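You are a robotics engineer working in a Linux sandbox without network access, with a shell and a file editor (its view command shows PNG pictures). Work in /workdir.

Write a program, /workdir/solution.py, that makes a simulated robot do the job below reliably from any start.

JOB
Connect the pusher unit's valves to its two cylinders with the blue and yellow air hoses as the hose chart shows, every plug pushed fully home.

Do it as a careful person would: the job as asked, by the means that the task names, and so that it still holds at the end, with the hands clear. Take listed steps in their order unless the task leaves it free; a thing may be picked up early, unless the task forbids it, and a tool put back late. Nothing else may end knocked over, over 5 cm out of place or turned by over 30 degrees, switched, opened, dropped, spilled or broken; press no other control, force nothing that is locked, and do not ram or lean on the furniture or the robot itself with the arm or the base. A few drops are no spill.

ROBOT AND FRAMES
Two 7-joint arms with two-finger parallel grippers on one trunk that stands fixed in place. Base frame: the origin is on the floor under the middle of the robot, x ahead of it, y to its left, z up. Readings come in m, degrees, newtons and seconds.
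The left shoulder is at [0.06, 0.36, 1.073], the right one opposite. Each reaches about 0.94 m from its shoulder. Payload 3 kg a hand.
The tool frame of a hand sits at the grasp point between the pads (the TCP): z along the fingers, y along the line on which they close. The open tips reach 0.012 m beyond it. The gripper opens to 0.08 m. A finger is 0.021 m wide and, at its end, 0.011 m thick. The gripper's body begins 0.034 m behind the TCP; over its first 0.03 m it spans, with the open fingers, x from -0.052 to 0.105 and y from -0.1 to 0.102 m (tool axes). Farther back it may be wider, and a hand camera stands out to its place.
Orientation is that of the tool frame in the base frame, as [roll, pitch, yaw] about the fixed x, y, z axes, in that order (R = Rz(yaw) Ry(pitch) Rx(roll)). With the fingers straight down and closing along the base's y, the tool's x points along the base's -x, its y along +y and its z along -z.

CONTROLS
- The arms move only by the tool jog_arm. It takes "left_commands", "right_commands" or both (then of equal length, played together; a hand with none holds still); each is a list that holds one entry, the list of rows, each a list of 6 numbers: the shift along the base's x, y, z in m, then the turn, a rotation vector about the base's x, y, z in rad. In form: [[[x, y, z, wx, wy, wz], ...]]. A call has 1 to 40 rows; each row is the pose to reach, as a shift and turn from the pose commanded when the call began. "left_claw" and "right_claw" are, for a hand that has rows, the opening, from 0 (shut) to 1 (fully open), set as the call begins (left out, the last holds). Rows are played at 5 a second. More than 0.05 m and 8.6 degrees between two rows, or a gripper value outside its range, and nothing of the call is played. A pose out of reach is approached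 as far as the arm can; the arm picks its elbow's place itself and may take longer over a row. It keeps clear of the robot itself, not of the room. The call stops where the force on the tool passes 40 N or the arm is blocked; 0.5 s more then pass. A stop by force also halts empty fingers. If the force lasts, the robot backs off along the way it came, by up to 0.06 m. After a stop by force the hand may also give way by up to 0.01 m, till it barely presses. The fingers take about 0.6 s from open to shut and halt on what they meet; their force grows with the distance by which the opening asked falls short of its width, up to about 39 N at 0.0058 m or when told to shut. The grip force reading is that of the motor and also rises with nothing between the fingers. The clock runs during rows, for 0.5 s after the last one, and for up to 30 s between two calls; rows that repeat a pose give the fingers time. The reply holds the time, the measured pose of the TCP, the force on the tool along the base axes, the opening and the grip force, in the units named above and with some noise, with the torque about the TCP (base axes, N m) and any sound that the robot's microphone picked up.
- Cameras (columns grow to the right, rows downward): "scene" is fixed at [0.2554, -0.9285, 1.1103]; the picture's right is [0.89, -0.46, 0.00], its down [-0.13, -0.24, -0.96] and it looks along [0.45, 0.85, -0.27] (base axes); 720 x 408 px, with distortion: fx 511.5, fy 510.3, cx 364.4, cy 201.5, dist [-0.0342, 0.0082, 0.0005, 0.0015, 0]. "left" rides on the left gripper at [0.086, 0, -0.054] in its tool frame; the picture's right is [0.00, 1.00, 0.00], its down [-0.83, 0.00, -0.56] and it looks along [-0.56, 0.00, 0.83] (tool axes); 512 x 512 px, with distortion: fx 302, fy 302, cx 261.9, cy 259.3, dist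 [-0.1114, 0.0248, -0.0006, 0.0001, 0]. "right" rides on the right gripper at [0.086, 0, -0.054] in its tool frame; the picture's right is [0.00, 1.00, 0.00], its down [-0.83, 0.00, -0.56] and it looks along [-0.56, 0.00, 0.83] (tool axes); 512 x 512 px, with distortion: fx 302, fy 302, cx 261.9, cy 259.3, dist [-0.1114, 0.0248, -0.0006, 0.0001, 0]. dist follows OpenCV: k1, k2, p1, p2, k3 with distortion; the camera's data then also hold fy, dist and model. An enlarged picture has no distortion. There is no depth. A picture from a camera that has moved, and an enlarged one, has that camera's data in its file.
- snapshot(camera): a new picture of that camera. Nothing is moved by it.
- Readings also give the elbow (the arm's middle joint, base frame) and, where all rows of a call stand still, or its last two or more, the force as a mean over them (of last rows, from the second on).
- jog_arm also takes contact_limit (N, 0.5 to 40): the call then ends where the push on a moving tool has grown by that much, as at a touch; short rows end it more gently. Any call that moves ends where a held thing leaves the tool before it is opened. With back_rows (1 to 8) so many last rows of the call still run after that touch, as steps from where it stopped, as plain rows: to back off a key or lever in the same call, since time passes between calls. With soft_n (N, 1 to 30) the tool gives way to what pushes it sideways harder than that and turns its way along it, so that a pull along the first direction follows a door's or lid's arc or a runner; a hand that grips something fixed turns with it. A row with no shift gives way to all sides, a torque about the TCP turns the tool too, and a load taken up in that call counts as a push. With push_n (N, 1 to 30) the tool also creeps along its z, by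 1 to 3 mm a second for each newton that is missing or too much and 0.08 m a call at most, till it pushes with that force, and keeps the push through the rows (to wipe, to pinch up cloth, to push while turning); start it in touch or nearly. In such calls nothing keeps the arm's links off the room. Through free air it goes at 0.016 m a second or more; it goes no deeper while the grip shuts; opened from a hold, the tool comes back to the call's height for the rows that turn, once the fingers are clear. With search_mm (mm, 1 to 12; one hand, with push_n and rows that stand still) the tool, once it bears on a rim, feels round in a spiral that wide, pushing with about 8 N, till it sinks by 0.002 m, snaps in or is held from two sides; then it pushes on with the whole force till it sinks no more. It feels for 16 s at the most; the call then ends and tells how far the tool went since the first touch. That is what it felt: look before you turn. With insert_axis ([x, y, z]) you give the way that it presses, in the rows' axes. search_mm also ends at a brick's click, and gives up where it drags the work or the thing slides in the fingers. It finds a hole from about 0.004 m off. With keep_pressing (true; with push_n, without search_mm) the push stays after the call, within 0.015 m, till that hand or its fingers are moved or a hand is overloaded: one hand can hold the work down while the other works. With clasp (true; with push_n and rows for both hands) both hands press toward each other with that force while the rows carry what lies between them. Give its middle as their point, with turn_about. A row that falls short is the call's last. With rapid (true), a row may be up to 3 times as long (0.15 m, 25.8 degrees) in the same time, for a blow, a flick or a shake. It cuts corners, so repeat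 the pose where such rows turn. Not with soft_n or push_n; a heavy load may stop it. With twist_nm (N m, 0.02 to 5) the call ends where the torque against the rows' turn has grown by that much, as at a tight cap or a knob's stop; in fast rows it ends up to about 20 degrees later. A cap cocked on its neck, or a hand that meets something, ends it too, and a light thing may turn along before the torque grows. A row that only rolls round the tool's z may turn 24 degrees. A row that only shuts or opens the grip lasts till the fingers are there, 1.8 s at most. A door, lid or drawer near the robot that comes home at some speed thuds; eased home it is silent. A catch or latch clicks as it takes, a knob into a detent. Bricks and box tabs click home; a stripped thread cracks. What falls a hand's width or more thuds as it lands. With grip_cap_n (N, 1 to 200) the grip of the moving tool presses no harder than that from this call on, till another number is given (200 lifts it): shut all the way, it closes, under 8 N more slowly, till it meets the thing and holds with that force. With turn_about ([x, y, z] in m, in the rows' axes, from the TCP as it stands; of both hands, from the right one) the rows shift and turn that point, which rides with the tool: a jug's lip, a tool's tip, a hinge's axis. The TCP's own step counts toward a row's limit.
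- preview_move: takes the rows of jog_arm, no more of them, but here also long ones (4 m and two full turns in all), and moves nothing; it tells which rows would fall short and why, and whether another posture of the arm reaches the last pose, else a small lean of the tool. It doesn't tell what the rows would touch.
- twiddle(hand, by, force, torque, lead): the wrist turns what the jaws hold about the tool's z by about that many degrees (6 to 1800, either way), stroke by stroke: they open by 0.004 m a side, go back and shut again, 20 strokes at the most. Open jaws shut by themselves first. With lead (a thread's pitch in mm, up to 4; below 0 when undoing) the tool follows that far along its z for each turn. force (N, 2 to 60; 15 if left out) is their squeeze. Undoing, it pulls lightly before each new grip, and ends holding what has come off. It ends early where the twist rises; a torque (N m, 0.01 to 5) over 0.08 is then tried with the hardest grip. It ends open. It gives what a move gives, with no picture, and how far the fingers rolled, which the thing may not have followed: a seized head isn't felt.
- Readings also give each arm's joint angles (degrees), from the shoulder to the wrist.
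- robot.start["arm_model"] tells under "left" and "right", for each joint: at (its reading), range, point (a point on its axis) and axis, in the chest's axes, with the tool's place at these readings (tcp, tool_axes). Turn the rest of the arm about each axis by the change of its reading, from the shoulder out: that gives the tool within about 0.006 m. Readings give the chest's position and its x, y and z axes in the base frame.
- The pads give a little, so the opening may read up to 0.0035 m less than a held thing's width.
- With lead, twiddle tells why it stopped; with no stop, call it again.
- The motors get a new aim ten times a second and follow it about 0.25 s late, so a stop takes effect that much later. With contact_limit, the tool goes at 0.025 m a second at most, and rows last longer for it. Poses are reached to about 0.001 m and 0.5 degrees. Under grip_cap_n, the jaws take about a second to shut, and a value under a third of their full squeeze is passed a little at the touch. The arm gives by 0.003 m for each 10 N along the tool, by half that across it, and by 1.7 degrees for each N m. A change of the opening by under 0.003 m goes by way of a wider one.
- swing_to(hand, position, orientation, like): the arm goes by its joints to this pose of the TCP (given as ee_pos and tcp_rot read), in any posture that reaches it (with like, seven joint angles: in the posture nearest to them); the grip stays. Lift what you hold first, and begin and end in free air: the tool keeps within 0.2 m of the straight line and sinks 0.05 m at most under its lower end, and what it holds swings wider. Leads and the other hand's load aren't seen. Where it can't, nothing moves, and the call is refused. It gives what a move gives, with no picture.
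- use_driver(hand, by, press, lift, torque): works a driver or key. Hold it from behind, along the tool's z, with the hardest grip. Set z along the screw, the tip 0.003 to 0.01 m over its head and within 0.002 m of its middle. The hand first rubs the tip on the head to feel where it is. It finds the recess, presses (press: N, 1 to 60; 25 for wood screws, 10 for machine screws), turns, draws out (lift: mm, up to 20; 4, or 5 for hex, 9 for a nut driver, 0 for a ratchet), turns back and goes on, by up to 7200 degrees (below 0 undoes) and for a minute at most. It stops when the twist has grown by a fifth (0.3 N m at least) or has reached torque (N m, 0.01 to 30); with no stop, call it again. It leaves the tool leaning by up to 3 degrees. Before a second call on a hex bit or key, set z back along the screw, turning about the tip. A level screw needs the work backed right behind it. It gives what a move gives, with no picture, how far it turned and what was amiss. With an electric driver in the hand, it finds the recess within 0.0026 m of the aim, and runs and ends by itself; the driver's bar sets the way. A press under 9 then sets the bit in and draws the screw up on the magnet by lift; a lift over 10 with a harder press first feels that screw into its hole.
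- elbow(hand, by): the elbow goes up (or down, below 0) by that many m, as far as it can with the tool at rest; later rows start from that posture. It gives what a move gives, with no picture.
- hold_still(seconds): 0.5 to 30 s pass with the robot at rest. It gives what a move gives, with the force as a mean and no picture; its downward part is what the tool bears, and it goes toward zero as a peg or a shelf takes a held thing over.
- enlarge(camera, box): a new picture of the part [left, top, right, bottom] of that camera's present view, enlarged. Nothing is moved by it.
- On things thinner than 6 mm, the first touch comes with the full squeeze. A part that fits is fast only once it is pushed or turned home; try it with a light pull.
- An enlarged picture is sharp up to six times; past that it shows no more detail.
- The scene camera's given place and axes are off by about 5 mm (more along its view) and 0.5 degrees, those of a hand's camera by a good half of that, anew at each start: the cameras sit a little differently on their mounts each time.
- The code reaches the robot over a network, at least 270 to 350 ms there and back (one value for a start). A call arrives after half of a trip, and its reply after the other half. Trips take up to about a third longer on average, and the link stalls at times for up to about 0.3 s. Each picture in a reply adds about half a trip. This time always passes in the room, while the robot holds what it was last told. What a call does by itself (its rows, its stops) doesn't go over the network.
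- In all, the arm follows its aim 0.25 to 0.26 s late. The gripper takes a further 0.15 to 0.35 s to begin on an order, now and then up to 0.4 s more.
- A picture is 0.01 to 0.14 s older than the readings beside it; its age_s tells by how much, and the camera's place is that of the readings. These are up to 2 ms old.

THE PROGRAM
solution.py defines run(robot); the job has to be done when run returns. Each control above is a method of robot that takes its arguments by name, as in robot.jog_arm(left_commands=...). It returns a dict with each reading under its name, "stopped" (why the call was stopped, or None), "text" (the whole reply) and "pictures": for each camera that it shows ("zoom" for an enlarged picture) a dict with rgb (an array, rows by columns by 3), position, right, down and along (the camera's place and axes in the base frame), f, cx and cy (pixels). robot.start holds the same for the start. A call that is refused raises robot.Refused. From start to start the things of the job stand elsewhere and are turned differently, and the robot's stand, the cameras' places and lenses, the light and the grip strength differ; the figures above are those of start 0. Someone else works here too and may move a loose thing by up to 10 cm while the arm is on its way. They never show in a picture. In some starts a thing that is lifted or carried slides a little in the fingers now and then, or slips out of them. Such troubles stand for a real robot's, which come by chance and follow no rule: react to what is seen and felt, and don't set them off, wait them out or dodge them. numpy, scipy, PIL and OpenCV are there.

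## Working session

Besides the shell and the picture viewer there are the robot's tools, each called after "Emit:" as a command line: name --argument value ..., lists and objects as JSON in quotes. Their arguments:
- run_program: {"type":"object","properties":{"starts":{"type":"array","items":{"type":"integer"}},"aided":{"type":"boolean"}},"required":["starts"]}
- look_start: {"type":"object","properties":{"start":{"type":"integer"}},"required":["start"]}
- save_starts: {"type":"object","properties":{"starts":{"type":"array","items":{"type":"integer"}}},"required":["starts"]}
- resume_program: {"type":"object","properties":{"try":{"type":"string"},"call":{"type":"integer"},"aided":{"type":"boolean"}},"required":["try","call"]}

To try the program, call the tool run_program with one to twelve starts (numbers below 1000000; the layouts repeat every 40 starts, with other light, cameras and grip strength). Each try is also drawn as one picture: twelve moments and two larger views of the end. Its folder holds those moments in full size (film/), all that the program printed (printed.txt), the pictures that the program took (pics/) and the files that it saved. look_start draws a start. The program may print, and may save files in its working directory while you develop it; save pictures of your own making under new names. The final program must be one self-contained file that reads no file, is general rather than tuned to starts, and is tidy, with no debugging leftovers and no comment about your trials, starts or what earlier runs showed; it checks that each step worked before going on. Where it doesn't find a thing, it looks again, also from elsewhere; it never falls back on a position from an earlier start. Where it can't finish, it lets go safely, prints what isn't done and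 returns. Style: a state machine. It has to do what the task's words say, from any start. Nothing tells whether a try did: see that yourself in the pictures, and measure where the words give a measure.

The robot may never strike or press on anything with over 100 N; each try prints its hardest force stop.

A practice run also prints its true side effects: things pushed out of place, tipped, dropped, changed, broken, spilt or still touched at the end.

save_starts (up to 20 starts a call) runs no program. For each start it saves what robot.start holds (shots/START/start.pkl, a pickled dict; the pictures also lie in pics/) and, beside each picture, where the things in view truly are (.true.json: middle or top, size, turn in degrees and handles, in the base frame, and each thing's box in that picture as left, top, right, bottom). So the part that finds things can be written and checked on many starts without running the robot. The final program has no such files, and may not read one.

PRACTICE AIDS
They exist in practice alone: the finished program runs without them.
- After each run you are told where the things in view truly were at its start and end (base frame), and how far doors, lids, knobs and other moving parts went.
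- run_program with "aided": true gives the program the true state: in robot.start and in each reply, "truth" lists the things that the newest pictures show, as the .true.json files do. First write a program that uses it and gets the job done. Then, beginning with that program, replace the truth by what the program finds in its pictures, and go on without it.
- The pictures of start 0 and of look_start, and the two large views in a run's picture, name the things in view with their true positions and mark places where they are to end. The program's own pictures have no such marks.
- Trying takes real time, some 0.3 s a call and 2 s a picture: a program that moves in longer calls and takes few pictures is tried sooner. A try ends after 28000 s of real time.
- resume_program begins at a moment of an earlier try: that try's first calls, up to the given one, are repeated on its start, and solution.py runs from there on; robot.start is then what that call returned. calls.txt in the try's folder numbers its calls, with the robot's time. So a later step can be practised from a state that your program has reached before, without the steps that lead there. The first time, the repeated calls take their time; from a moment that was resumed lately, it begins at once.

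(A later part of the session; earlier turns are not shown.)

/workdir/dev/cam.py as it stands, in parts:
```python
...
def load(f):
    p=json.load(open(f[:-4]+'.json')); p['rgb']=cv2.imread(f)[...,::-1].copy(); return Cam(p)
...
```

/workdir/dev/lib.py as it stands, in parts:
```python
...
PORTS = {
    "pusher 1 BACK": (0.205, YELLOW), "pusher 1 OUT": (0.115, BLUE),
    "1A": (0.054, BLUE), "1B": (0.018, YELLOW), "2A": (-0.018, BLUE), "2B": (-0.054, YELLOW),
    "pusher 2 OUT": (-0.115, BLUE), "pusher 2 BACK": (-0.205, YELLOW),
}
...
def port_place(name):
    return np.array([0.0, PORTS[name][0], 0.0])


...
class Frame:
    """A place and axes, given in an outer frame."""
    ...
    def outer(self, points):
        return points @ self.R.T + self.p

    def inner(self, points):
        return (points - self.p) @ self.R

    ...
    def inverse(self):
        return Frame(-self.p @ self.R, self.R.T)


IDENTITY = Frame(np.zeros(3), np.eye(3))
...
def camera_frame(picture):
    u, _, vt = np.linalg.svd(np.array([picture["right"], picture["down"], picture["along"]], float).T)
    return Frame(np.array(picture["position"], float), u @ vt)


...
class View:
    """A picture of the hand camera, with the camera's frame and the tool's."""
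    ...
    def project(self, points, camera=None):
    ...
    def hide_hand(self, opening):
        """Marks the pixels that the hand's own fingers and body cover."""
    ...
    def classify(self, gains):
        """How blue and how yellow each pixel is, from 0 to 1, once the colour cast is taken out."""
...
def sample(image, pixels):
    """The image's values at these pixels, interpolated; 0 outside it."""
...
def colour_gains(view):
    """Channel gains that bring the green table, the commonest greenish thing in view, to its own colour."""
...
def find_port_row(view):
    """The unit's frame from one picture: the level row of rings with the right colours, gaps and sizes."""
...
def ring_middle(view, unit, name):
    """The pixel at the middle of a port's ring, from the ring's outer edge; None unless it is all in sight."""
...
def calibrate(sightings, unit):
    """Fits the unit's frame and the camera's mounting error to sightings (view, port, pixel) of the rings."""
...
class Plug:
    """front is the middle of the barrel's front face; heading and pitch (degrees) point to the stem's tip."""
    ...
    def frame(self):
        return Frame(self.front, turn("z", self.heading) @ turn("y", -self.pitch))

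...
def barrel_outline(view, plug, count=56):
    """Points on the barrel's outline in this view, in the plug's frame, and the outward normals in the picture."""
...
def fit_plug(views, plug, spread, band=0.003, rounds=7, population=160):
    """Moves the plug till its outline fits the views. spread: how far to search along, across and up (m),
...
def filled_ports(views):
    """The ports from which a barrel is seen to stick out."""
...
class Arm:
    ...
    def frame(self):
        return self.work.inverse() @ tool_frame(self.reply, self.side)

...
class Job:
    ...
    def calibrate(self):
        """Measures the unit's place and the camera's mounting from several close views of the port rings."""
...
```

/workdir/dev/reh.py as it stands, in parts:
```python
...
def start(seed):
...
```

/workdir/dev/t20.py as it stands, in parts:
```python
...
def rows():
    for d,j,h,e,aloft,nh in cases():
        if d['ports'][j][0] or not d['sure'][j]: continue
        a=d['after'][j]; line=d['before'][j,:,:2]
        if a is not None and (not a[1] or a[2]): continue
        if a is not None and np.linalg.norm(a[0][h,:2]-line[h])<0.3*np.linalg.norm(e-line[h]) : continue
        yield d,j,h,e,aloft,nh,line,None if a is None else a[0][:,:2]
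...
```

```bash
cd /workdir; cat src/b_view.py; sed -n 1,200p src/b2_hoses.py
```

```text
# ---------------------------------------------------------------- pictures

class View:
    """A picture of the hand camera, with the camera's frame and the tool's."""

    def __init__(self, picture, camera, tool):
        self.rgb = np.asarray(picture["rgb"])
        self.camera, self.tool = camera, tool
        self.K = np.array([[picture["f"], 0, picture["cx"]],
                           [0, picture.get("fy", picture["f"]), picture["cy"]], [0, 0, 1.0]])
        self.dist = np.array(picture.get("dist", np.zeros(5)), float)
        self.masks = None
        self.clear = np.ones(self.rgb.shape[:2], np.float32)

    def project(self, points, camera=None):
        c = (camera or self.camera).inner(points)
        depth = np.maximum(c[..., 2], 1e-3)
        x, y = c[..., 0] / depth, c[..., 1] / depth
        r2 = np.minimum(x * x + y * y, 3.0)
        k1, k2, p1, p2, k3 = self.dist
        g = 1 + r2 * (k1 + r2 * (k2 + r2 * k3))
        u = x * g + 2 * p1 * x * y + p2 * (r2 + 2 * x * x)
        v = y * g + p1 * (r2 + 2 * y * y) + 2 * p2 * x * y
        return np.stack([self.K[0, 0] * u + self.K[0, 2], self.K[1, 1] * v + self.K[1, 2]], -1)

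    def rays(self, pixels):
        flat = cv2.undistortPointsIter(np.asarray(pixels, float).reshape(-1, 1, 2), self.K, self.dist,
                                       None, None, (cv2.TERM_CRITERIA_COUNT, 20, 0)).reshape(-1, 2)
        return np.c_[flat, np.ones(len(flat))] @ self.camera.R.T

    def pixel_size(self, point):
        return self.camera.inner(point)[..., 2] / self.K[0, 0]

    def hide_hand(self, opening):
        """Marks the pixels that the hand's own fingers and body cover."""
        half = opening / 2
        parts = [box_corners((-0.03, 0.022), (y, y + 0.04), (-0.045, -0.032)) for y in np.arange(-0.1, 0.1, 0.04)]
        for side in (-1, 1):
            pad = box_corners((-0.012, 0.012), (side * (half - 0.002), side * (half + 0.014)), (-0.008, 0.014))
            root = box_corners((-0.012, 0.012), (side * (half + 0.002), side * (half + 0.028)), (-0.036, -0.02))
            parts.append(np.r_[pad, root])
        for part in parts:
            outline = cv2.convexHull(np.round(self.project(self.tool.outer(part))).astype(np.int32))
            cv2.fillConvexPoly(self.clear, outline, 0.0)

    def classify(self, gains):
        """How blue and how yellow each pixel is, from 0 to 1, once the colour cast is taken out."""
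        rgb = cv2.GaussianBlur(self.rgb.astype(np.float32), (0, 0), 0.6) * gains.astype(np.float32)
        r, g, b = rgb[..., 0], rgb[..., 1], rgb[..., 2]
        light = rgb.max(-1) + 12.0
        blue = (b - 0.7 * g - 0.3 * r) / light
        yellow = np.minimum(r - b, 3 * (r - 0.85 * g)) / light
        self.masks = [np.clip((blue - 0.06) / 0.26, 0, 1), np.clip((yellow - 0.08) / 0.32, 0, 1)]

    def greenness(self):
        """How green each pixel is, whatever the light's colour; 0 on the hoses and the hand."""
        r, g, b = np.moveaxis(cv2.blur(self.rgb.astype(np.float32), (3, 3)) + 3.0, -1, 0)
        return np.log(g * g / (r * b)) * (np.maximum(*self.masks) < 0.3) * self.clear


def sample(image, pixels):
    """The image's values at these pixels, interpolated; 0 outside it."""
    pixels = np.asarray(pixels, np.float32)
    flat = pixels.reshape(-1, 2)
    padded = np.zeros(((len(flat) // 512 + 1) * 512, 2), np.float32)
    padded[:len(flat)] = flat
    values = cv2.remap(image, padded.reshape(-1, 512, 2), None, cv2.INTER_LINEAR)
    return values.reshape((-1,) + image.shape[2:])[:len(flat)].reshape(pixels.shape[:-1] + image.shape[2:])


def colour_gains(view):
    """Channel gains that bring the green table, the commonest greenish thing in view, to its own colour."""
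    rgb = cv2.blur(view.rgb.astype(np.float32), (5, 5))[view.clear > 0] + 1.0
    green = np.log(rgb[:, 1] ** 2 / (rgb[:, 0] * rgb[:, 2]))
    table = (green > 0.2) & (np.abs(np.log(rgb[:, 0] / rgb[:, 2])) < 0.5)
    if table.mean() < 0.05:
        return np.ones(3)
    colour = np.median(rgb[table] / rgb[table, 1:2], axis=0)
    cast = np.sqrt(colour[2] / colour[0] / 1.05)
    return np.array([cast, 1.0, 1.0 / cast])


# ---------------------------------------------------------------- finding the unit

def round_spots(view):
    """Middles, diameters and colours of the small round blue and yellow spots."""
    spots = []
    for colour in (BLUE, YELLOW):
        mask = ((view.masks[colour] > 0.5) & (view.clear > 0)).astype(np.uint8)
        for contour in cv2.findContours(mask, cv2.RETR_EXTERNAL, cv2.CHAIN_APPROX_NONE)[0]:
            hull = cv2.convexHull(contour)
            m = cv2.moments(hull)
            _, radius = cv2.minEnclosingCircle(hull)
            if m["m00"] > 12 and m["m00"] > 0.4 * np.pi * radius ** 2:
                spots.append((m["m10"] / m["m00"], m["m01"] / m["m00"], 2 * radius + 1, colour))
    return np.array(spots).reshape(-1, 4)


def find_port_row(view):
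    """The unit's frame from one picture: the level row of rings with the right colours, gaps and sizes."""
    spots = round_spots(view)
    if len(spots) < 5:
        return None
    rays = view.rays(spots[:, :2])
    drop = rays[:, :2] / np.maximum(-rays[:, 2:], 1e-3)
    places = np.array([port_place(name) for name in PORTS])
    colours = np.array([colour for _, colour in PORTS.values()])
    best, best_score = None, 4.0
    for i, j in combinations(np.argsort(-drop[:, 1]), 2):
        across = drop[i] - drop[j]
        yaw = np.degrees(np.arctan2(-across[0], across[1]))
        for a, b in combinations(range(len(places)), 2):
            height = (places[a, 1] - places[b, 1]) / max(np.linalg.norm(across), 1e-6)
            if spots[i, 3] != colours[a] or spots[j, 3] != colours[b] or b - a < 3 or not 0.1 < height < 0.7:
                continue
            axes = turn("z", yaw)
            unit = Frame(view.camera.p + np.r_[drop[i], -1.0] * height - axes @ places[a], axes)
            points = unit.outer(places)
            size = 2 * RING_R / view.pixel_size(points)
            miss = np.linalg.norm(view.project(points)[:, None] - spots[:, :2], axis=2) / size[:, None]
            alike = (spots[:, 3] == colours[:, None]) & (np.abs(spots[:, 2] / size[:, None] - 1) < 0.35)
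            score = np.where(alike, np.clip(1 - (miss / 0.35) ** 2, 0, 1), 0).max(1).sum()
            if score > best_score:
                best, best_score = unit, score
    return best


def ring_middle(view, unit, name):
    """The pixel at the middle of a port's ring, from the ring's outer edge; None unless it is all in sight."""
    angles = np.linspace(0, 2 * np.pi, 48, endpoint=False)
    spokes = np.c_[0 * angles, np.cos(angles), np.sin(angles)]
    radii = np.linspace(0.7, 1.35, 40)
    middle = port_place(name)
    spots = round_spots(view)
    spots = spots[spots[:, 3] == PORTS[name][1]]
    expected = view.project(unit.outer(middle))
    if not len(spots):
        return None
    found = spots[np.argmin(np.linalg.norm(spots[:, :2] - expected, axis=1)), :2]
    if np.linalg.norm(found - expected) * view.pixel_size(unit.outer(middle)) > 0.012:
        return None
    lines = view.project(unit.outer(middle + RING_R * radii[None, :, None] * spokes[:, None])) - expected
    rim = view.project(unit.outer(middle + RING_R * spokes)) - expected
    for _ in range(3):
        if sample(view.clear, found + lines).min() < 0.5:
            return None
        inside = sample(view.masks[PORTS[name][1]], found + lines)
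        reach = radii[0] + inside.mean(1) * (radii[-1] - radii[0])
        found = found + 2 * ((reach - reach.mean())[:, None] * rim).mean(0)
    return found if np.abs(reach - 1).max() < 0.3 and reach.std() < 0.08 else None


def calibrate(sightings, unit):
    """Fits the unit's frame and the camera's mounting error to sightings (view, port, pixel) of the rings."""
    def frames(q):
        return (Frame(unit.p + q[:3], unit.R @ turn("z", np.degrees(q[3]))),
                Frame(q[4:7], Rotation.from_rotvec(q[7:10]).as_matrix()))

    def misses(q):
        fitted, error = frames(q)
        pixels = [(view.project(fitted.outer(port_place(name)), view.camera @ error) - pixel) * 302 / view.K[0, 0]
                  for view, name, pixel in sightings]
        return np.r_[np.ravel(pixels), q[4:7] / 0.03, q[7:10] / 0.1]

    fit = least_squares(misses, np.zeros(10), loss="soft_l1", f_scale=0.3, x_scale=0.01)
    return frames(fit.x) + (np.median(np.abs(fit.fun[:-6])),)


# ---------------------------------------------------------------- finding plugs

@dataclass
class Plug:
    """front is the middle of the barrel's front face; heading and pitch (degrees) point to the stem's tip."""
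    colour: int
    front: np.ndarray
    heading: float
    pitch: float = 0.0
    quality: float = 0.0
    port: str = None

    @property
    def frame(self):
        return Frame(self.front, turn("z", self.heading) @ turn("y", -self.pitch))

    def along(self, distance):
        return self.front + np.multiply.outer(distance, direction(self.heading, self.pitch))

    def moved(self, motion):
        axis = motion.R @ direction(self.heading, self.pitch)
        return Plug(self.colour, motion.outer(self.front), np.degrees(np.arctan2(axis[1], axis[0])),
                    np.degrees(np.arcsin(np.clip(axis[2], -1, 1))), self.quality)


def barrel_outline(view, plug, count=56):
    """Points on the barrel's outline in this view, in the plug's frame, and the outward normals in the picture."""
    angles = np.linspace(0, 2 * np.pi, 32, endpoint=False)
    rims = np.concatenate([np.c_[np.full(32, -back), radius * np.cos(angles), radius * np.sin(angles)]
                           for back, radius in ((0, BARREL_R), (SHOULDER, BARREL_R), (BARREL, NECK_R))])
    pixels = view.project(plug.frame.outer(rims))
    hull = cv2.convexHull(pixels.astype(np.float32), returnPoints=False).ravel()
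    hull = np.r_[hull, hull[0]]
    run = np.r_[0, np.cumsum(np.linalg.norm(np.diff(pixels[hull], axis=0), axis=1))]
    stations = (np.arange(count) + 0.5) / count * run[-1]
    points = np.stack([np.interp(stations, run, rims[hull, k]) for k in range(3)], -1)
    edge = view.project(plug.frame.outer(points))
    tangent = np.roll(edge, -1, 0) - np.roll(edge, 1, 0)
    normals = tangent[:, ::-1] * [1, -1] / (np.linalg.norm(tangent, axis=1, keepdims=True) + 1e-9)
    return points, normals * np.sign(((edge - edge.mean(0)) * normals).sum())


def outline_contrast(views, plug, places, axes, band):
    """For each pose near the plug's: how much more colour lies just inside its outline than just outside."""
    total, weight = np.zeros(len(places)), 1e-6
    for view in views:
        points, normals = barrel_outline(view, plug)
        seen = sample(view.clear, view.project(plug.frame.outer(points))) > 0.99
        if seen.mean() < 0.5:
            continue
        pixels = view.project(places[:, None] + np.einsum("bij,nj->bni", axes, points[seen]))
        reach = max(band / view.pixel_size(plug.front), 2.0)
        for share in (0.3, 0.65, 1.0):
            offset = share * reach * normals[seen]
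            mask = view.masks[plug.colour]
            total += (sample(mask, pixels - offset) - sample(mask, pixels + offset)).sum(1)
            weight += seen.sum()
    return total / weight


def fit_plug(views, plug, spread, band=0.003, rounds=7, population=160):
    """Moves the plug till its outline fits the views. spread: how far to search along, across and up (m),
    and in heading and pitch (degrees)."""
    rng = np.random.default_rng(0)
    pivot = SHOULDER / 2
    root = np.diag(np.array(spread, float))
    for k in range(rounds):
        noise = rng.standard_normal((population // 2, 5)) @ root
        steps = np.r_[noise, -noise]
        angles = np.c_[-plug.pitch - steps[:, 4], plug.heading + steps[:, 3]]
        axes = Rotation.from_euler("yz", angles, degrees=True).as_matrix()
        middles = plug.along(-pivot) + steps[:, :3] @ turn("z", plug.heading).T
        contrast = outline_contrast(views, plug, middles + pivot * axes[:, :, 0], axes, band * 0.87 ** k)
        elite = steps[np.argsort(-contrast)[:population // 8]]
        step = elite.mean(0)
        root = np.r_[elite - step, 0.7 * step[None].repeat(len(elite), 0)] / np.sqrt(len(elite))
        root = np.linalg.qr(root, mode="r")
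        middle = plug.along(-pivot) + turn("z", plug.heading) @ step[:3]
        heading, pitch = wrap(plug.heading + step[3]), plug.pitch + step[4]
        plug = Plug(plug.colour, middle + pivot * direction(heading, pitch), heading, pitch)
    plug.quality = outline_contrast(views, plug, plug.front[None], plug.frame.R[None], band)[0]
    return plug


def fit_held_plug(view, plug):
    """How a plug sits between the fingers, seen from behind: sideways, up and in pitch, by its outline's edges."""
    points, normals = barrel_outline(view, plug, 72)
    rgb = cv2.GaussianBlur(view.rgb.astype(np.float32), (0, 0), 1.0)
    inward = normals / view.pixel_size(plug.front)
    pivot = np.array([-SHOULDER / 2, 0, 0])
    best = np.zeros(3)
    for scale in (1.0, 0.3):
        steps = best + scale * box_corners(np.linspace(-0.0036, 0.0036, 19), np.linspace(-0.005, 0.005, 31),
                                           np.linspace(-15, 15, 21))
        axes = Rotation.from_euler("y", -steps[:, 2:], degrees=True).as_matrix()
        moved = np.einsum("bij,nj->bni", axes, points - pivot) + pivot + np.c_[0 * steps[:, 0], steps[:, :2]][:, None]
        pixels = view.project(plug.frame.outer(moved))
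        inner, outer = (sample(rgb, pixels + side * 0.0004 * scale ** 0.5 * inward) for side in (-1, 1))
        edge = np.linalg.norm(inner - outer, axis=-1) / (np.linalg.norm(inner + outer, axis=-1) / 2 + 30)
        coloured = sample(view.masks[plug.colour], pixels - 0.0012 * inward)
        score = (np.tanh(edge / 0.35) * (0.3 + 0.7 * coloured)).mean(1)
        k = np.argmax(score - 8 * np.abs(steps[:, 1]) - 0.003 * np.abs(steps[:, 2]))
        best = steps[k]
    middle = plug.frame.outer(pivot + [0, *best[:2]])
    pitch = plug.pitch + best[2]
    return Plug(plug.colour, middle - pivot[0] * direction(plug.heading, pitch), plug.heading, pitch, score[k])


class Volume:
    """For each cell of the space over the table and each colour: how badly a hose there would fit the views."""
    ORIGIN = np.array([-0.32, -0.48, TABLE + TUBE_R])
    CELL = np.array([0.0015, 0.0015, 0.003])
    SHAPE = (232, 640, 30)
    UNSEEN = 0.9

    def __init__(self, views):
        nx, ny, nz = self.SHAPE
        coarse = np.stack(np.meshgrid(np.arange(nx // 4) * 4 + 1.5, np.arange(ny // 4) * 4 + 1.5, [0.0],
                                      indexing="ij"), -1)[:, :, 0]
        total = np.zeros((nz, nx, ny, 3), np.float32)
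        for view in views:
            own = [cv2.GaussianBlur(mask, (0, 0), 1.0) for mask in view.masks]
            costs = [-np.log(0.1 + 0.9 * np.maximum(own[c], 0.35 * own[1 - c])) for c in (BLUE, YELLOW)]
            layers = (np.dstack(costs + [np.ones_like(view.clear)]) * view.clear[..., None]).astype(np.float32)
            for z in range(nz):
                pixels = view.project(self.ORIGIN + (coarse + [0, 0, z]) * self.CELL).astype(np.float32)
                total[z] += cv2.remap(layers, cv2.resize(pixels, (ny, nx)), None, cv2.INTER_LINEAR)
        self.cost = [(total[..., c] + 0.15 * self.UNSEEN) / (total[..., 2] + 0.15) for c in (BLUE, YELLOW)]

    def at(self, colour, points):
        cells = np.round((points - self.ORIGIN) / self.CELL).astype(int)
        kept = np.clip(cells, 0, np.array(self.SHAPE) - 1)
        return np.where((cells == kept).all(-1), self.cost[colour][kept[..., 2], kept[..., 0], kept[..., 1]], 2.3)

    def without(self, hose):
        """The same with this hose taken out, so that no other one is traced along it."""
        taken = np.zeros(self.SHAPE[:2], np.float32)
        cells = np.round((hose.path - self.ORIGIN) / self.CELL).astype(np.int32)
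        cv2.polylines(taken, [cells[:, [1, 0]].copy()], False, 0.7, 9)
        rest = copy(self)
        rest.cost = [cost + taken for cost in self.cost]
        return rest


def plug_template(heading):
    """Weights around a barrel's front, seen from above: colour on the barrel and its tube, none beside and ahead."""
    ticks = np.arange(-30, 31) * Volume.CELL[0]
    x, y = np.meshgrid(ticks, ticks, indexing="ij")
    c, s, _ = direction(heading)
    along, across = x * c + y * s, np.abs(y * c - x * s)
    parts = [(0.45, -0.022, -0.002, 0.003, 0.006), (0.35, -0.028, -0.001, 0, 0.003), (0.2, -0.042, -0.032, 0, 0.002),
             (-0.35, -0.024, 0, 0.0095, 0.0125), (-0.35, 0.004, 0.011, 0, 0.006), (-0.2, -0.041, -0.034, 0.0055, 0.009)]
    template = np.zeros(x.shape, np.float32)
    for weight, back, ahead, inner, outer in parts:
        part = (along > back) & (along < ahead) & (across >= inner) & (across < outer)
        template += weight * part / part.sum()
    return template


def filled_ports(views):
    """The ports from which a barrel is seen to stick out."""
    filled = set()
    for name, (_, colour) in PORTS.items():
        barrel = Plug(colour, port_place(name), 0.0).along(np.linspace(-0.013, -0.029, 5))
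        seen = np.array([sample(view.clear, view.project(barrel)) for view in views])
        coloured = np.array([sample(view.masks[colour], view.project(barrel)) for view in views])
        if np.min((seen * coloured).sum(0) / (seen.sum(0) + 0.15)) > 0.45:
            filled.add(name)
    return filled


def find_plugs(views, volume, bench, colour):
    """Everything that looks like a plug of this colour, in a port or not, the best first."""
    headings, levels = np.arange(0, 360, 12), (1, 3, 6, 9)
    templates = [plug_template(heading) for heading in headings]
    match = np.array([[cv2.filter2D(np.exp(-volume.cost[colour][z]), -1, template) for template in templates]
                      for z in levels]).reshape(-1, *Volume.SHAPE[:2])
    best, which = match.max(0), match.argmax(0)
    peaks = np.argwhere((best >= cv2.dilate(best, np.ones((7, 7)))) & (best > 0.42))
    plugs = [Plug(colour, port_place(name), 0.0, quality=1.0, port=name) for name in PORTS
             if PORTS[name][1] == colour and name in bench.filled]
    guesses = []
    places = Volume.ORIGIN[:2] + Volume.CELL[:2] * peaks
    peaks = peaks[(bench.table_margin(places) > -0.008) | (np.abs(places[:, 1]) < 0.3)]
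    for i, j in sorted(peaks.tolist(), key=lambda cell: -best[cell[0], cell[1]])[:16]:
        level, k = divmod(which[i, j], len(headings))
        guess = Plug(colour, Volume.ORIGIN + Volume.CELL * [i, j, levels[level] + 0.5], wrap(headings[k]))
        if guess.front[0] < 0.012 and all(np.linalg.norm(guess.along(-0.012) - plug.along(-0.012)) > 0.018
                                          for plug in plugs):
            guesses.append(guess)
    fits = [fit_plug(views, guess, (0.002, 0.0012, 0.002, 5, 4), rounds=6, population=128) for guess in guesses]
    for plug in sorted(fits, key=lambda fit: -fit.quality):
        new = all(np.linalg.norm(plug.along(-0.012) - other.along(-0.012)) > 0.009
                  or abs(wrap(plug.heading - other.heading)) > 60 for other in plugs)
        taken = any(other.port and np.linalg.norm(plug.along(-0.012) - other.along(-0.016)) < 0.014 for other in plugs)
        if new and not taken and plug.quality > 0.2:
            plugs.append(plug)
    return plugs
```

```bash
cd /workdir; cat dev/t29.py | head -50; python - <<'E'
import re
L=[l.split() for l in open('runs/045_start129/calls.txt')]
s=''
for l in L:
    s+= {'jog_arm':'j','snapshot':'S','enlarge':'E'}.get(l[3],l[3])
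    if int(l[0])%10==0: s+='(%s:%s) '%(l[0],l[1])
print(s)
E
ls runs/045_start129/pics | grep png | tr '\n' ' '; nproc
```

```text
import sys; sys.path.insert(0,'/workdir/dev')
from logv import *
run=sys.argv[1]; LOG,view,fs=load(run)
S=[e for e in LOG if e[0]=='survey']
ims=[]
for k in map(int,sys.argv[2:]):
    e=S[k]; V=[view(i) for i in range(e[1]-4,e[1])]; V.sort(key=lambda v:v.camera.p[1])
    ims.append(np.hstack([v.rgb[:400,:,::-1] for v in V]))
cv2.imwrite('/workdir/dev/m.png',np.vstack(ims))
jjSjSjSjSj(10:20.3) SjSjSjSjSj(20:34.1) SjjSjjjjjj(30:79.2) SjSjSjSjjS(40:116.8) jjjjjjjjjS(50:143.0) jSjSjSjjEj(60:176.9) jjjjjjjjjj(70:235.1) jEjjjjjjjj(80:260.3) SjSjSjSjjE(90:288.2) jjjjjjEjjj(100:318.9) jjjjSjSjSj(110:334.2) SjjEjjjjjj(120:378.7) jjjjjjjjEj(130:421.1) jjjjjSjSjS(140:440.9) jSjjSjjjjj(150:474.0) jjjSjSjSjS(160:489.6) jjEjjjjjEj(170:528.3) jjjjjjSjSj(180:548.3) SjSjjSjjjj(190:585.8) jjjjSjSjSj(200:603.8) SjjSjjjjjj(210:637.9) jjjjSjSjSj(220:655.3) SjjSjjjjjj(230:688.8) jjjjSjSjSj(240:705.9) SjjSjjjjjj(250:737.3) jjjjSjSjSj(260:755.3) SjjEjjjjjj(270:805.7) jjjjjjjEjj(280:844.4) jjjjjSjSjS(290:863.5) jSjjEjjjjj(300:901.4) jjEjjjjjjj(310:933.4) jSjSjSjSjj(320:961.9) Ejjjjjjjjj(330:1014.1) jjjEjjjjjj(340:1044.5) jSjSjSjSjj(350:1068.3) EjjjjjEjjj(360:1100.0) jjjjSjSjSj(370:1115.5) S
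000_left.png 000_right.png 000_scene.png 004_right.png 006_right.png 009_right.png 011_right.png 014_right.png 016_right.png 019_right.png 021_right.png 023_right.png 026_right.png 030_right.png 040_right.png 043_right.png 045_right.png 048_right.png 052_right.png 065_right.png 067_right.png 069_right.png 071_right.png 076_zoom.png 093_zoom.png 104_right.png 106_right.png 108_right.png 110_right.png 114_zoom.png 122_zoom.png 131_right.png 133_right.png 135_right.png 137_right.png 141_zoom.png 158_zoom.png 166_right.png 168_right.png 170_right.png 172_right.png 176_right.png 185_right.png 188_right.png 190_right.png 192_right.png 195_zoom.png 202_zoom.png 211_right.png 213_right.png 215_right.png 217_right.png 221_right.png 230_right.png 233_right.png 235_right.png 237_right.png 240_right.png 252_right.png 254_right.png 256_right.png 258_right.png 262_right.png 273_right.png 275_right.png 277_right.png 279_right.png 283_right.png 294_right.png 296_right.png 298_right.png 300_right.png 304_zoom.png 319_zoom.png 327_right.png 330_right.png 332_right.png 334_right.png 337_zoom.png 346_zoom.png 355_right.png 357_right.png 359_right.png 361_right.png 364_zoom.png 379_zoom.png 387_right.png 389_right.png 391_right.png 393_right.png 397_zoom.png 403_zoom.png 411_right.png 413_right.png 415_right.png 417_right.png 2
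```

```bash
cd /workdir; cat > dev/t40.py <<'E'
import sys,glob,json,os; sys.path.insert(0,'/workdir/dev')
from lib import *
def pic(f):
    d=json.load(open(f[:-4]+'.json')); d['rgb']=cv2.imread(f)[:,:,::-1].copy(); return d
MOUNT=Frame(np.array([0.086,0,-0.054]),np.array([[0,1,0],[-0.83,0,-0.56],[-0.56,0,0.83]]).T.astype(float))
u,_,vt=np.linalg.svd(MOUNT.R); MOUNT.R=u@vt
class Run:
    def __init__(s,run):
        s.fs=[f for f in sorted(glob.glob(run+'/pics/*.png'),key=lambda f:int(os.path.basename(f).split('_')[0])) if not os.path.basename(f).startswith('000')]
        s.work=IDENTITY; s.err=IDENTITY; s.gains=None
        s.work=find_port_row(s.view(0))
        sight=[]
        for i in range(1,6):
            v=s.view(i); sight+=[(v,n,ring_middle(v,IDENTITY,n)) for n in PORTS]
        sight=[x for x in sight if x[2] is not None]
        unit,err,s.miss=calibrate(sight,IDENTITY); s.work=s.work@unit; s.err=err
        s.surveys=[]; i=6
        z=[ (s.work.inner(np.array(json.load(open(f[:-4]+'.json'))['position']))[2]>0.215 and 'zoom' not in f) for f in s.fs]
        while i+3<len(z):
            if all(z[i:i+4]): s.surveys.append(list(range(i,i+4))); i+=4
            else: i+=1
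    def view(s,i,hide=True):
        p=pic(s.fs[i]); given=s.work.inverse()@camera_frame(p)
        v=View(p,given@s.err,given@MOUNT.inverse())
        if hide: v.hide_hand(0.08)
        if s.gains is None: s.gains=colour_gains(v)
        v.classify(s.gains); return v
if __name__=='__main__':
    R=Run(sys.argv[1]); print(R.work.p,R.miss,len(R.surveys))
    for S in R.surveys:
        V=[R.view(i) for i in S]; out=''
        fl=filled_ports(V)
        for n in PORTS:
            if n in fl:
                p=Plug(PORTS[n][1],port_place(n),0.0)
                xs=np.linspace(-0.006,0.004,101)
                pts,nrm=None,None
                f=fit_plug(V,p,(0.002,0.0005,0.0005,2,2))
                out+='%7.1f'%(1000*f.front[0])
            else: out+='      .'
        print(os.path.basename(R.fs[S[0]]),out)
E
python dev/t40.py runs/045_start129; python dev/t40.py runs/045_start128
```

```text
[ 0.79472152 -0.18010571  0.77600441] 0.15728106249130747 16
019_right.png       .      .      .      .      .      .      .      .
040_right.png       .      .      .      .      .      .      .      .
065_right.png       .      .      .      .      .      .      .      .
104_right.png       .      .      .      .      .   -0.4      .      .
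131_right.png       .      .      .      .      .    3.0      .    2.1
166_right.png       .      .      .    2.7      .    2.3      .    2.0
185_right.png       .      .      .    2.3      .   -2.9      .    2.1
211_right.png    -1.9      .      .    3.0      .    2.4      .    2.0
230_right.png    -2.1      .      .    4.1      .    3.0      .   -2.2
252_right.png    -3.4      .      .    3.5      .    2.4      .   -1.9
273_right.png    -1.3      .      .    3.4      .    2.8      .   -1.6
294_right.png    -2.0      .      .    2.4      .    3.0      .    1.9
327_right.png    -2.0      .   -1.0    3.6      .   -0.4      .    2.0
355_right.png    -2.6    2.8   -2.1    2.5      .    2.5      .   -0.7
387_right.png     0.5    2.7   -2.1    2.6    0.9    2.9      .    2.0
411_right.png    -2.8    2.5   -0.5    2.1    1.6    2.2    1.7    2.6
[ 0.79608556 -0.18046109  0.77626936] 0.20120984838962386 11
019_right.png       .      .      .      .      .      .      .      .
041_right.png       .      .      .      .      .      .      .      .
083_right.png       .      .      .      .    2.0      .      .      .
113_right.png       .      .      .      .    0.4      .    2.0      .
148_right.png       .      .    2.8      .    0.9      .    1.6      .
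176_right.png       .    3.5    2.3      .    2.4      .    2.0      .
194_right.png       .    2.9    2.1      .    1.2      .    2.1      .
231_right.png       .    1.5   -1.7      .    1.5   -3.5    2.3      .
260_right.png       .    3.2   -1.8      .   -1.8   -4.1    1.7   -3.3
295_right.png       .    2.9   -2.2   -3.3   -2.0   -3.6    2.3   -2.9
322_right.png    -3.5    1.1   -2.2   -3.8   -2.2   -3.3    1.8   -2.3
```

```bash
cd /workdir; cat > dev/t41.py <<'E'
import sys; sys.path.insert(0,'/workdir/dev')
from t40 import *
def depth(V,n):
    p=Plug(PORTS[n][1],port_place(n),0.0); xs=np.linspace(-0.006,0.004,101); tot=np.zeros(len(xs))
    for v in V:
        pts,nr=barrel_outline(v,p,200)
        keep=(pts[:,0]<-0.0235)&(np.abs(pts[:,1])>0.0035)
        keep&=sample(v.clear,v.project(p.frame.outer(pts)))>0.99
        if keep.sum()<5: continue
        pix=v.project(p.frame.outer(pts[keep])[None]+xs[:,None,None]*[1,0,0])
        m=v.masks[p.colour]
        for r in (0.7,1.4):
            tot+=(sample(m,pix-r*nr[keep])-sample(m,pix+r*nr[keep])).sum(1)
    w=np.maximum(tot-0.9*tot.max(),0)
    return (w*xs).sum()/w.sum()
if __name__=='__main__':
  for run in sys.argv[1:]:
    R=Run(run); print(run,R.work.p,R.miss,len(R.surveys))
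    for S in R.surveys:
        V=[R.view(i) for i in S]; out=''
        fl=filled_ports(V)
        for n in PORTS:
            out+='%7.1f'%(1000*depth(V,n)) if n in fl else '      .'
        print(os.path.basename(R.fs[S[0]]),out)
E
python dev/t41.py runs/045_start129 runs/045_start128
python - <<'E'
import sys; sys.path.insert(0,'/workdir/dev')
from t40 import *
R=Run('runs/045_start129'); rows=[]
for S in [R.surveys[k] for k in (3,4,5,12,13,14,15)]:
    row=[]
    for i in S:
        v=R.view(i)
        if abs(v.camera.p[1]+0.08)<0.03:
            for n in ('2B','1B','pusher 2 BACK'):
                c=v.project(port_place(n)-[0.012,0,0]); 
                im=cv2.getRectSubPix(v.rgb,(50,50),tuple(map(float,c)))
                row.append(cv2.resize(im,None,fx=4,fy=4,interpolation=cv2.INTER_CUBIC))
    rows.append(np.vstack(row))
cv2.imwrite('dev/m.png',np.hstack(rows)[:,:,::-1])
E
```

```text
runs/045_start129 [ 0.79472152 -0.18010571  0.77600441] 0.15728106249130747 16
019_right.png       .      .      .      .      .      .      .      .
040_right.png       .      .      .      .      .      .      .      .
065_right.png       .      .      .      .      .      .      .      .
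104_right.png       .      .      .      .      .   -3.5      .      .
131_right.png       .      .      .      .      .   -3.6      .   -2.3
166_right.png       .      .      .   -2.3      .   -3.7      .   -2.2
185_right.png       .      .      .   -2.3      .   -3.5      .   -2.2
211_right.png    -2.4      .      .   -2.4      .   -3.7      .   -2.2
230_right.png    -2.2      .      .   -2.1      .   -3.3      .   -2.2
252_right.png    -2.6      .      .   -2.5      .   -3.7      .   -2.2
273_right.png    -2.5      .      .   -2.4      .   -3.6      .   -2.1
294_right.png    -2.3      .      .   -2.2      .   -3.4      .   -1.8
327_right.png    -2.1      .   -1.3   -2.3      .   -3.6      .   -2.3
355_right.png    -2.2   -1.4   -1.7   -2.6      .   -3.7      .   -2.1
387_right.png    -2.2   -1.3   -1.6   -2.7   -1.8   -4.0      .   -2.1
411_right.png    -2.2   -1.3   -1.7   -2.9   -1.9   -4.2   -1.2   -2.2
runs/045_start128 [ 0.79608556 -0.18046109  0.77626936] 0.20120984838962386 11
019_right.png       .      .      .      .      .      .      .      .
041_right.png       .      .      .      .      .      .      .      .
083_right.png       .      .      .      .   -0.9      .      .      .
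113_right.png       .      .      .      .   -1.0      .   -1.0      .
148_right.png       .      .    1.7      .   -1.2      .   -1.0      .
176_right.png       .   -0.4    2.4      .   -1.3      .   -1.0      .
194_right.png       .   -0.6    1.3      .   -1.2      .   -0.8      .
231_right.png       .   -0.7   -0.7      .   -1.5   -2.8   -1.4      .
260_right.png       .   -0.5   -0.4      .   -1.3   -2.8   -1.3   -2.8
295_right.png       .   -0.7   -0.7   -2.4   -1.7   -2.7   -1.2   -2.5
322_right.png    -2.8   -0.9   -0.8   -2.7   -1.8   -2.7   -1.0   -2.2
```

View /workdir/dev/m.png

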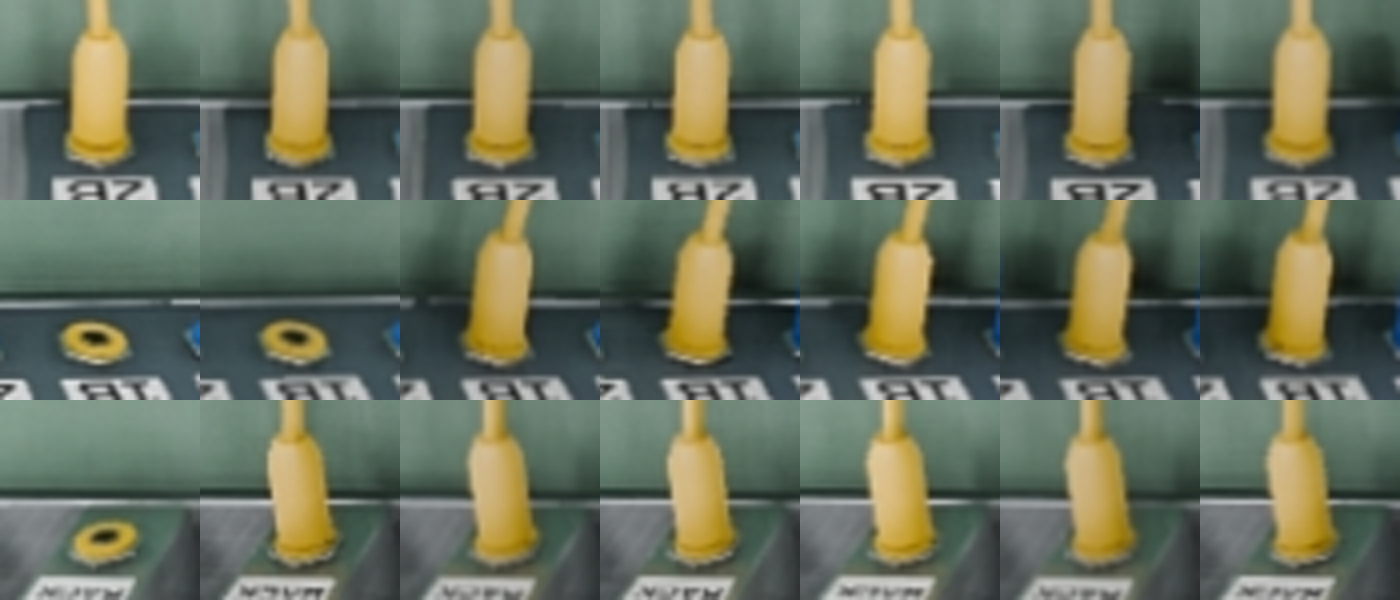

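```bash
cd /workdir; sed -n '68,81p;94,105p' runs/045_start129/calls.txt; cat dev/extra.py | head -60; grep -h -A12 "^push" runs/044_start108/log.txt | head -40 | cut -c1-360
```

```text
68 223.5 s jog_arm
69 231.0 s jog_arm
70 235.1 s jog_arm
71 237.3 s jog_arm
72 237.7 s enlarge
73 240.7 s jog_arm
74 242.2 s jog_arm
75 245.4 s jog_arm
76 252.2 s jog_arm
77 253.6 s jog_arm
78 255.3 s jog_arm
79 257.7 s jog_arm
80 260.3 s jog_arm
81 260.7 s snapshot
94 297.3 s jog_arm
95 306.4 s jog_arm
96 308.8 s jog_arm
97 309.1 s enlarge
98 311.9 s jog_arm
99 313.3 s jog_arm
100 318.9 s jog_arm
101 320.4 s jog_arm
102 322.0 s jog_arm
103 324.5 s jog_arm
104 326.6 s jog_arm
105 327.0 s snapshot

_init=Job.__init__
def _init2(self,robot):
    if 'right' not in robot.start.get('pictures',{}) or 'left' not in robot.start.get('pictures',{}):
        a=robot.snapshot(camera='left'); b=robot.snapshot(camera='right')
        st=dict(robot.start); st['pictures']={'left':a['pictures']['left'],'right':b['pictures']['right']}
        class R:
            def __getattr__(s,k): return st if k=='start' else getattr(robot,k)
        _init(self,R())
    else: _init(self,robot)
Job.__init__=_init2
_plan=Job.plan; _ONCE=[0]
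def _plan2(self):
    if self.steps==0: self.latched=set(self.bench.filled)
    if len(self.latched)==8 and not _ONCE[0]: _ONCE[0]=1; self.strained|=self.latched; _SHORT.append(' STRAIN')
    return _plan(self)
_plan2.__name__='plan'; Job.plan=_plan2
push (call 41)
   play 42 28 -> [-0.0091, -0.0179, 0.0091] [0.0, 20.6] at [-0.0202, -0.0174, 0.0092] [0.0, 20.1] w 0.0125 q (22, 51, -6, 92, -4, 17, 23) F [-5.0, 0.6, 1.3] {'contact_limit': 17} t 138.3 stopped in row 24 (right hand): the force on the tool changed by as much as was asked; the commanded snap
test_hold (call 42)
   play 43 19 -> [-0.0342, -0.0174, 0.0092] [0.0, 20.1] at [-0.0204, -0.0175, 0.0089] [0.2, 20.7] w 0.0125 q (23, 51, -7, 92, -4, 17, 23) F [1.1, 2.6, 2.3] {'contact_limit': 5} t 139.9 stopped in row 4 (right hand): the force on the tool changed by as much as was asked; the commanded  
release (call 43)
   play 44 4 -> [-0.0204, -0.0175, 0.0089] [0.2, 20.7] at [-0.0193, -0.018, 0.0078] [-0.1, 20.4] w 0.0218 q (22, 51, -6, 92, -4, 17, 23) F [-0.6, 0.1, -0.3] {'right_claw': 0.27499999999999997} t 141.6  
   play 45 8 -> [-0.0193, -0.018, 0.11] [-0.1, 20.4] at [-0.019, -0.0184, 0.1073] [-0.1, 20.3] w 0.0218 q (22, 39, -6, 95, -4, 25, 22) F [0.5, 0.3, -0.1] {} t 144.0  
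survey (call 45)
   play 46 9 -> [-0.17, -0.22, 0.235] [0.0, 0.0] at [-0.1699, -0.2196, 0.2354] [0.3, 0.4] w 0.0799 q (8, 6, -7, 120, 1, 53, 0) F [-0.1, 0.1, -0.2] {'right_claw': 1.0} t 146.7  
   view 12 call 47
   play 48 5 -> [-0.1, -0.08, 0.21] [0.0, -15.0] at [-0.1007, -0.0792, 0.2138] [-0.0, -15.1] w 0.0799 q (13, 31, -1, 83, 3, 79, 11) F [0.1, -0.3, 0.3] {'right_claw': 1.0} t 149.2  
   view 13 call 49
   play 50 5 -> [-0.1, 0.08, 0.21] [0.0, -15.0] at [-0.0984, 0.0794, 0.21] [-0.2, -15.2] w 0.0799 q (22, 44, 2, 63, 5, 86, 23) F [0.2, -0.2, -0.5] {'right_claw': 1.0} t 151.6  
--
push (call 67)
   play 68 27 -> [-0.0089, -0.1151, 0.0103] [0.0, 19.6] at [-0.017, -0.1143, 0.0099] [0.2, 19.0] w 0.0126 q (1, 48, 7, 96, -22, 17, 25) F [-2.1, 2.0, 0.5] {'contact_limit': 17} t 215.9 stopped in row 25 (right hand): the force on the tool changed by as much as was asked; the commanded snap
test_hold (call 68)
   play 69 19 -> [-0.031, -0.1143, 0.0099] [0.2, 19.0] at [-0.0171, -0.1142, 0.0097] [0.0, 19.3] w 0.0126 q (2, 48, 6, 96, -23, 17, 26) F [1.1, 3.3, 0.3] {'contact_limit': 5} t 217.5 stopped in row 4 (right hand): the force on the tool changed by as much as was asked; the commanded  
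release (call 69)
   play 70 4 -> [-0.0171, -0.1142, 0.0097] [0.0, 19.3] at [-0.0172, -0.1154, 0.0104] [0.0, 19.4] w 0.0218 q (2, 48, 6, 96, -23, 17, 26) F [0.1, 0.1, -0.1] {'right_claw': 0.27499999999999997} t 219.2  
   play 71 8 -> [-0.0172, -0.1154, 0.11] [0.0, 19.4] at [-0.017, -0.1147, 0.1107] [0.1, 19.6] w 0.0218 q (0, 36, 10, 100, -19, 24, 23) F [1.2, 0.1, -0.6] {} t 221.6  
survey (call 71)
   play 72 7 -> [-0.17, -0.22, 0.235] [0.0, 0.0] at [-0.1696, -0.2202, 0.2323] [0.0, -0.0] w 0.0802 q (-15, 7, 16, 119, -2, 53, 2) F [-0.4, 0.2, -0.3] {'right_claw': 1.0} t 223.8  
   view 18 call 73
   play 74 5 -> [-0.1, -0.08, 0.21] [0.0, -15.0] at [-0.1028, -0.079, 0.2123] [-0.2, -15.1] w 0.0802 q (-2, 32, 19, 84, -6, 79, 17) F [-0.3, -0.6, -0.7] {'right_claw': 1.0} t 226.2  
   view 19 call 75
   play 76 5 -> [-0.1, 0.08, 0.21] [0.0, -15.0] at [-0.0983, 0.0793, 0.2095] [-0.2, -15.1] w 0.0802 q (11, 45, 20, 63, -7, 86, 29) F [0.8, 0.8, -0.9] {'right_claw': 1.0} t 228.5  
--
push (call 117)
   play 118 28 -> [-0.009, -0.0541, 0.0097] [0.0, 19.5] at [-0.0199, -0.0532, 0.0098] [-0.3, 19.1] w 0.0127 q (-4, 52, 20, 91, -46, 25, 45) F [-0.3, -1.3, 0.0] {'contact_limit': 17} t 392.2 stopped in row 23 (right hand): the force on the tool changed by as much as was asked; the commanded snap
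test_hold (call 118)
   play 119 19 -> [-0.0339, -0.0532, 0.0098] [-0.3, 19.1] at [-0.02, -0.0532, 0.0095] [-0.2, 19.7] w 0.0127 q (-4, 52, 20, 91, -47, 24, 46) F [1.2, 1.0, 0.7] {'contact_limit': 5} t 393.7 stopped in row 3 (right hand): the force on the tool changed by as much as was asked; the commanded  
release (call 119)
   play 120 4 -> [-0.02, -0.0532, 0.0095] [-0.2, 19.7] at [-0.0201, -0.0532, 0.0094] [-0.2, 19.7] w 0.0218 q (-4, 52, 20, 91, -47, 24, 46) F [-0.7, -0.3, -0.1] {'right_claw': 0.27499999999999997} t 395.3  
   play 121 8 -> [-0.0201, -0.0532, 0.11] [-0.2, 19.7] at [-0.0209, -0.052, 0.1107] [-0.2, 19.5] w 0.0218 q (-9, 41, 26, 96, -40, 31, 40) F [1.0, -0.2, -0.3] {} t 397.7  
survey (call 121)
   play 122 8 -> [-0.17, -0.22, 0.235] [0.0, 0.0] at [-0.1701, -0.2209, 0.2338] [0.0, 0.3] w 0.0799 q (-40, 8, 42, 120, -7, 53, 5) F [0.7, 0.0, 0.0] {'right_claw': 1.0} t 400.2  
   view 29 call 123
   play 124 5 -> [-0.1, -0.08, 0.21] [0.0, -15.0] at [-0.0991, -0.0784, 0.21] [0.1, -15.3] w 0.0799 q (-17, 38, 40, 82, -19, 82, 24) F [0.2, -0.1, 0.4] {'right_claw': 1.0} t 402.5  
   view 30 call 125
```

```bash
cd /workdir; cat > solution.py <<'E'
def run(robot):
    print(robot.start.get("text"))
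    print([t for t in robot.start.get("truth", []) if "plug" in str(t)][:0])
    robot.snapshot(camera="right")
E
```

```text
(no output)
```

Emit:
resume_program --try "045_start129" --call 75

```text
start 129: the program ran to its end; ended at 244 s after 1 calls; force stops 0; side effects: air hose3 b is still touched; picture: runs/046_start129/film.png
truly, at the start (base frame, m): blue air hose middle [0.653, -0.26, 0.745]; blue hose plug middle [0.59, -0.079, 0.747], turned 20.0 degrees; blue hose plug middle [0.704, -0.445, 0.747], turned -166.0 degrees; yellow air hose middle [0.645, -0.06, 0.745]; yellow hose plug middle [0.683, 0.128, 0.747], turned 169.0 degrees; yellow hose plug middle [0.59, -0.244, 0.747], turned -42.0 degrees; blue air hose middle [0.645, -0.194, 0.743]; blue hose plug middle [0.706, -0.012, 0.747], turned 163.0 degrees; blue hose plug middle [0.572, -0.371, 0.747], turned -27.0 degrees; yellow air hose middle [0.761, -0.138, 0.743]; yellow hose plug middle [0.761, 0.054, 0.747], turned -180.0 degrees; yellow hose plug middle [0.764, -0.33, 0.747], turned 1.0 degrees; bronze filter middle [0.705, -0.62, 0.757], turned 0.0 degrees
truly, at the end (base frame, m): blue air hose middle [0.65, -0.261, 0.745]; blue hose plug middle [0.594, -0.077, 0.747], turned -162.0 degrees; blue hose plug middle [0.709, -0.443, 0.747], turned 20.0 degrees; yellow air hose middle [0.648, -0.061, 0.746]; yellow hose plug middle [0.697, 0.124, 0.748], turned 169.0 degrees; yellow hose plug middle [0.603, -0.248, 0.747], turned -15.0 degrees; blue air hose middle [0.641, -0.194, 0.743]; blue hose plug middle [0.705, -0.013, 0.747], turned 159.0 degrees; blue hose plug middle [0.571, -0.372, 0.747], turned -26.0 degrees; yellow air hose middle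 [0.647, -0.342, 0.751]; yellow hose plug middle [0.593, -0.519, 0.747], turned 175.0 degrees; yellow hose plug middle [0.773, -0.234, 0.774], turned -81.0 degrees; bronze filter middle [0.755, -0.62, 0.757], turned 0.0 degrees; bronze filter middle [0.805, -0.62, 0.757], turned 0.0 degrees; bronze filter middle [0.705, -0.62, 0.757], turned 0.0 degrees
clock: 242.8
left_ee_pos: [0.4793, 0.4201, 1.4801]
left_tcp_rot: [179.9, 44.7, 179.7]
left_wrist_force: [0.5, -0.1, -0.6]
left_torque: [0.04, 0.05, -0.01]
left_width: 0.08
left_grip_force: 0.0
left_joint angles: [21.7, -40.5, -17.4, 109.9, -15.2, 64.3, 4.4]
left_elbow: [-0.0663, 0.437, 1.3639]
right_ee_pos: [0.7632, -0.234, 0.785]
right_tcp_rot: [179.9, 18.3, -179.7]
right_wrist_force: [-1.9, -1.5, 0.5]
right_torque: [0.02, -0.01, -0.01]
right_width: 0.0125
right_grip_force: 43.7
right_joint angles: [37.0, 52.2, -27.3, 97.1, 42.7, 21.5, -15.9]
right_elbow: [0.3177, -0.2127, 1.2096]
right joints allow a turn about the tool's z of: [150.0, -260.0]
chest position: [-0.0001, -0.0001, 1.0729]
chest axes: [[1.0, 0.0, 0.0], [0.0, 1.0, 0.0], [0.0, 0.0, 1.0]]
stopped in row 12 (right hand): the force on the tool changed by as much as was asked; the commanded pose now lies on the row's line, as far along as the tool got
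[]
```

Emit:
resume_program --try "045_start129" --call 76

```text
start 129: the program ran to its end; ended at 249 s after 1 calls; force stops 0; side effects: air hose3 b is still touched; picture: runs/047_start129/film.png
truly, at the start (base frame, m): blue air hose middle [0.653, -0.26, 0.745]; blue hose plug middle [0.59, -0.079, 0.747], turned 20.0 degrees; blue hose plug middle [0.704, -0.445, 0.747], turned -166.0 degrees; yellow air hose middle [0.645, -0.06, 0.745]; yellow hose plug middle [0.683, 0.128, 0.747], turned 169.0 degrees; yellow hose plug middle [0.59, -0.244, 0.747], turned -42.0 degrees; blue air hose middle [0.645, -0.194, 0.743]; blue hose plug middle [0.706, -0.012, 0.747], turned 163.0 degrees; blue hose plug middle [0.572, -0.371, 0.747], turned -27.0 degrees; yellow air hose middle [0.761, -0.138, 0.743]; yellow hose plug middle [0.761, 0.054, 0.747], turned -180.0 degrees; yellow hose plug middle [0.764, -0.33, 0.747], turned 1.0 degrees; bronze filter middle [0.705, -0.62, 0.757], turned 0.0 degrees
truly, at the end (base frame, m): blue air hose middle [0.65, -0.261, 0.745]; blue hose plug middle [0.594, -0.077, 0.747], turned -162.0 degrees; blue hose plug middle [0.709, -0.443, 0.747], turned 20.0 degrees; yellow air hose middle [0.648, -0.061, 0.746]; yellow hose plug middle [0.697, 0.124, 0.748], turned 169.0 degrees; yellow hose plug middle [0.603, -0.248, 0.747], turned -15.0 degrees; blue air hose middle [0.641, -0.194, 0.743]; blue hose plug middle [0.705, -0.013, 0.747], turned 159.0 degrees; blue hose plug middle [0.571, -0.372, 0.747], turned -26.0 degrees; yellow air hose middle [0.653, -0.34, 0.752]; yellow hose plug middle [0.592, -0.515, 0.747], turned 172.0 degrees; yellow hose plug middle [0.783, -0.234, 0.778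], turned -81.0 degrees; bronze filter middle [0.755, -0.62, 0.757], turned 0.0 degrees; bronze filter middle [0.805, -0.62, 0.757], turned 0.0 degrees; bronze filter middle [0.705, -0.62, 0.757], turned 0.0 degrees
clock: 248.6
left_ee_pos: [0.4794, 0.42, 1.4802]
left_tcp_rot: [179.9, 44.7, 179.7]
left_wrist_force: [0.6, -0.2, -0.6]
left_mean force: [0.13, 0.19, -0.05]
left_torque: [0.0, 0.01, 0.01]
left_width: 0.08
left_grip_force: 0.0
left_joint angles: [21.7, -40.5, -17.4, 109.9, -15.2, 64.3, 4.4]
left_elbow: [-0.0643, 0.4365, 1.3644]
right_ee_pos: [0.7728, -0.2345, 0.7893]
right_tcp_rot: [179.8, 18.1, -179.4]
right_wrist_force: [-0.6, -1.1, -0.6]
right_mean force: [-8.46, 0.13, 1.03]
right_torque: [0.01, -0.09, 0.0]
right_width: 0.0125
right_grip_force: 44.0
right_joint angles: [36.1, 52.8, -27.3, 94.9, 41.3, 23.1, -15.2]
right_elbow: [0.3207, -0.2147, 1.2079]
right joints allow a turn about the tool's z of: [140.0, -250.0]
the right tool went since the first touch: [0.0096, -0.0003, 0.0046]
chest position: [-0.0001, -0.0002, 1.0729]
chest axes: [[1.0, 0.0, 0.0], [0.0, 1.0, 0.0001], [0.0, -0.0001, 1.0]]
stopped in row 2 (right hand): it sank and bears again, or is held from two sides; the commanded pose is now the measured one
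[]
```

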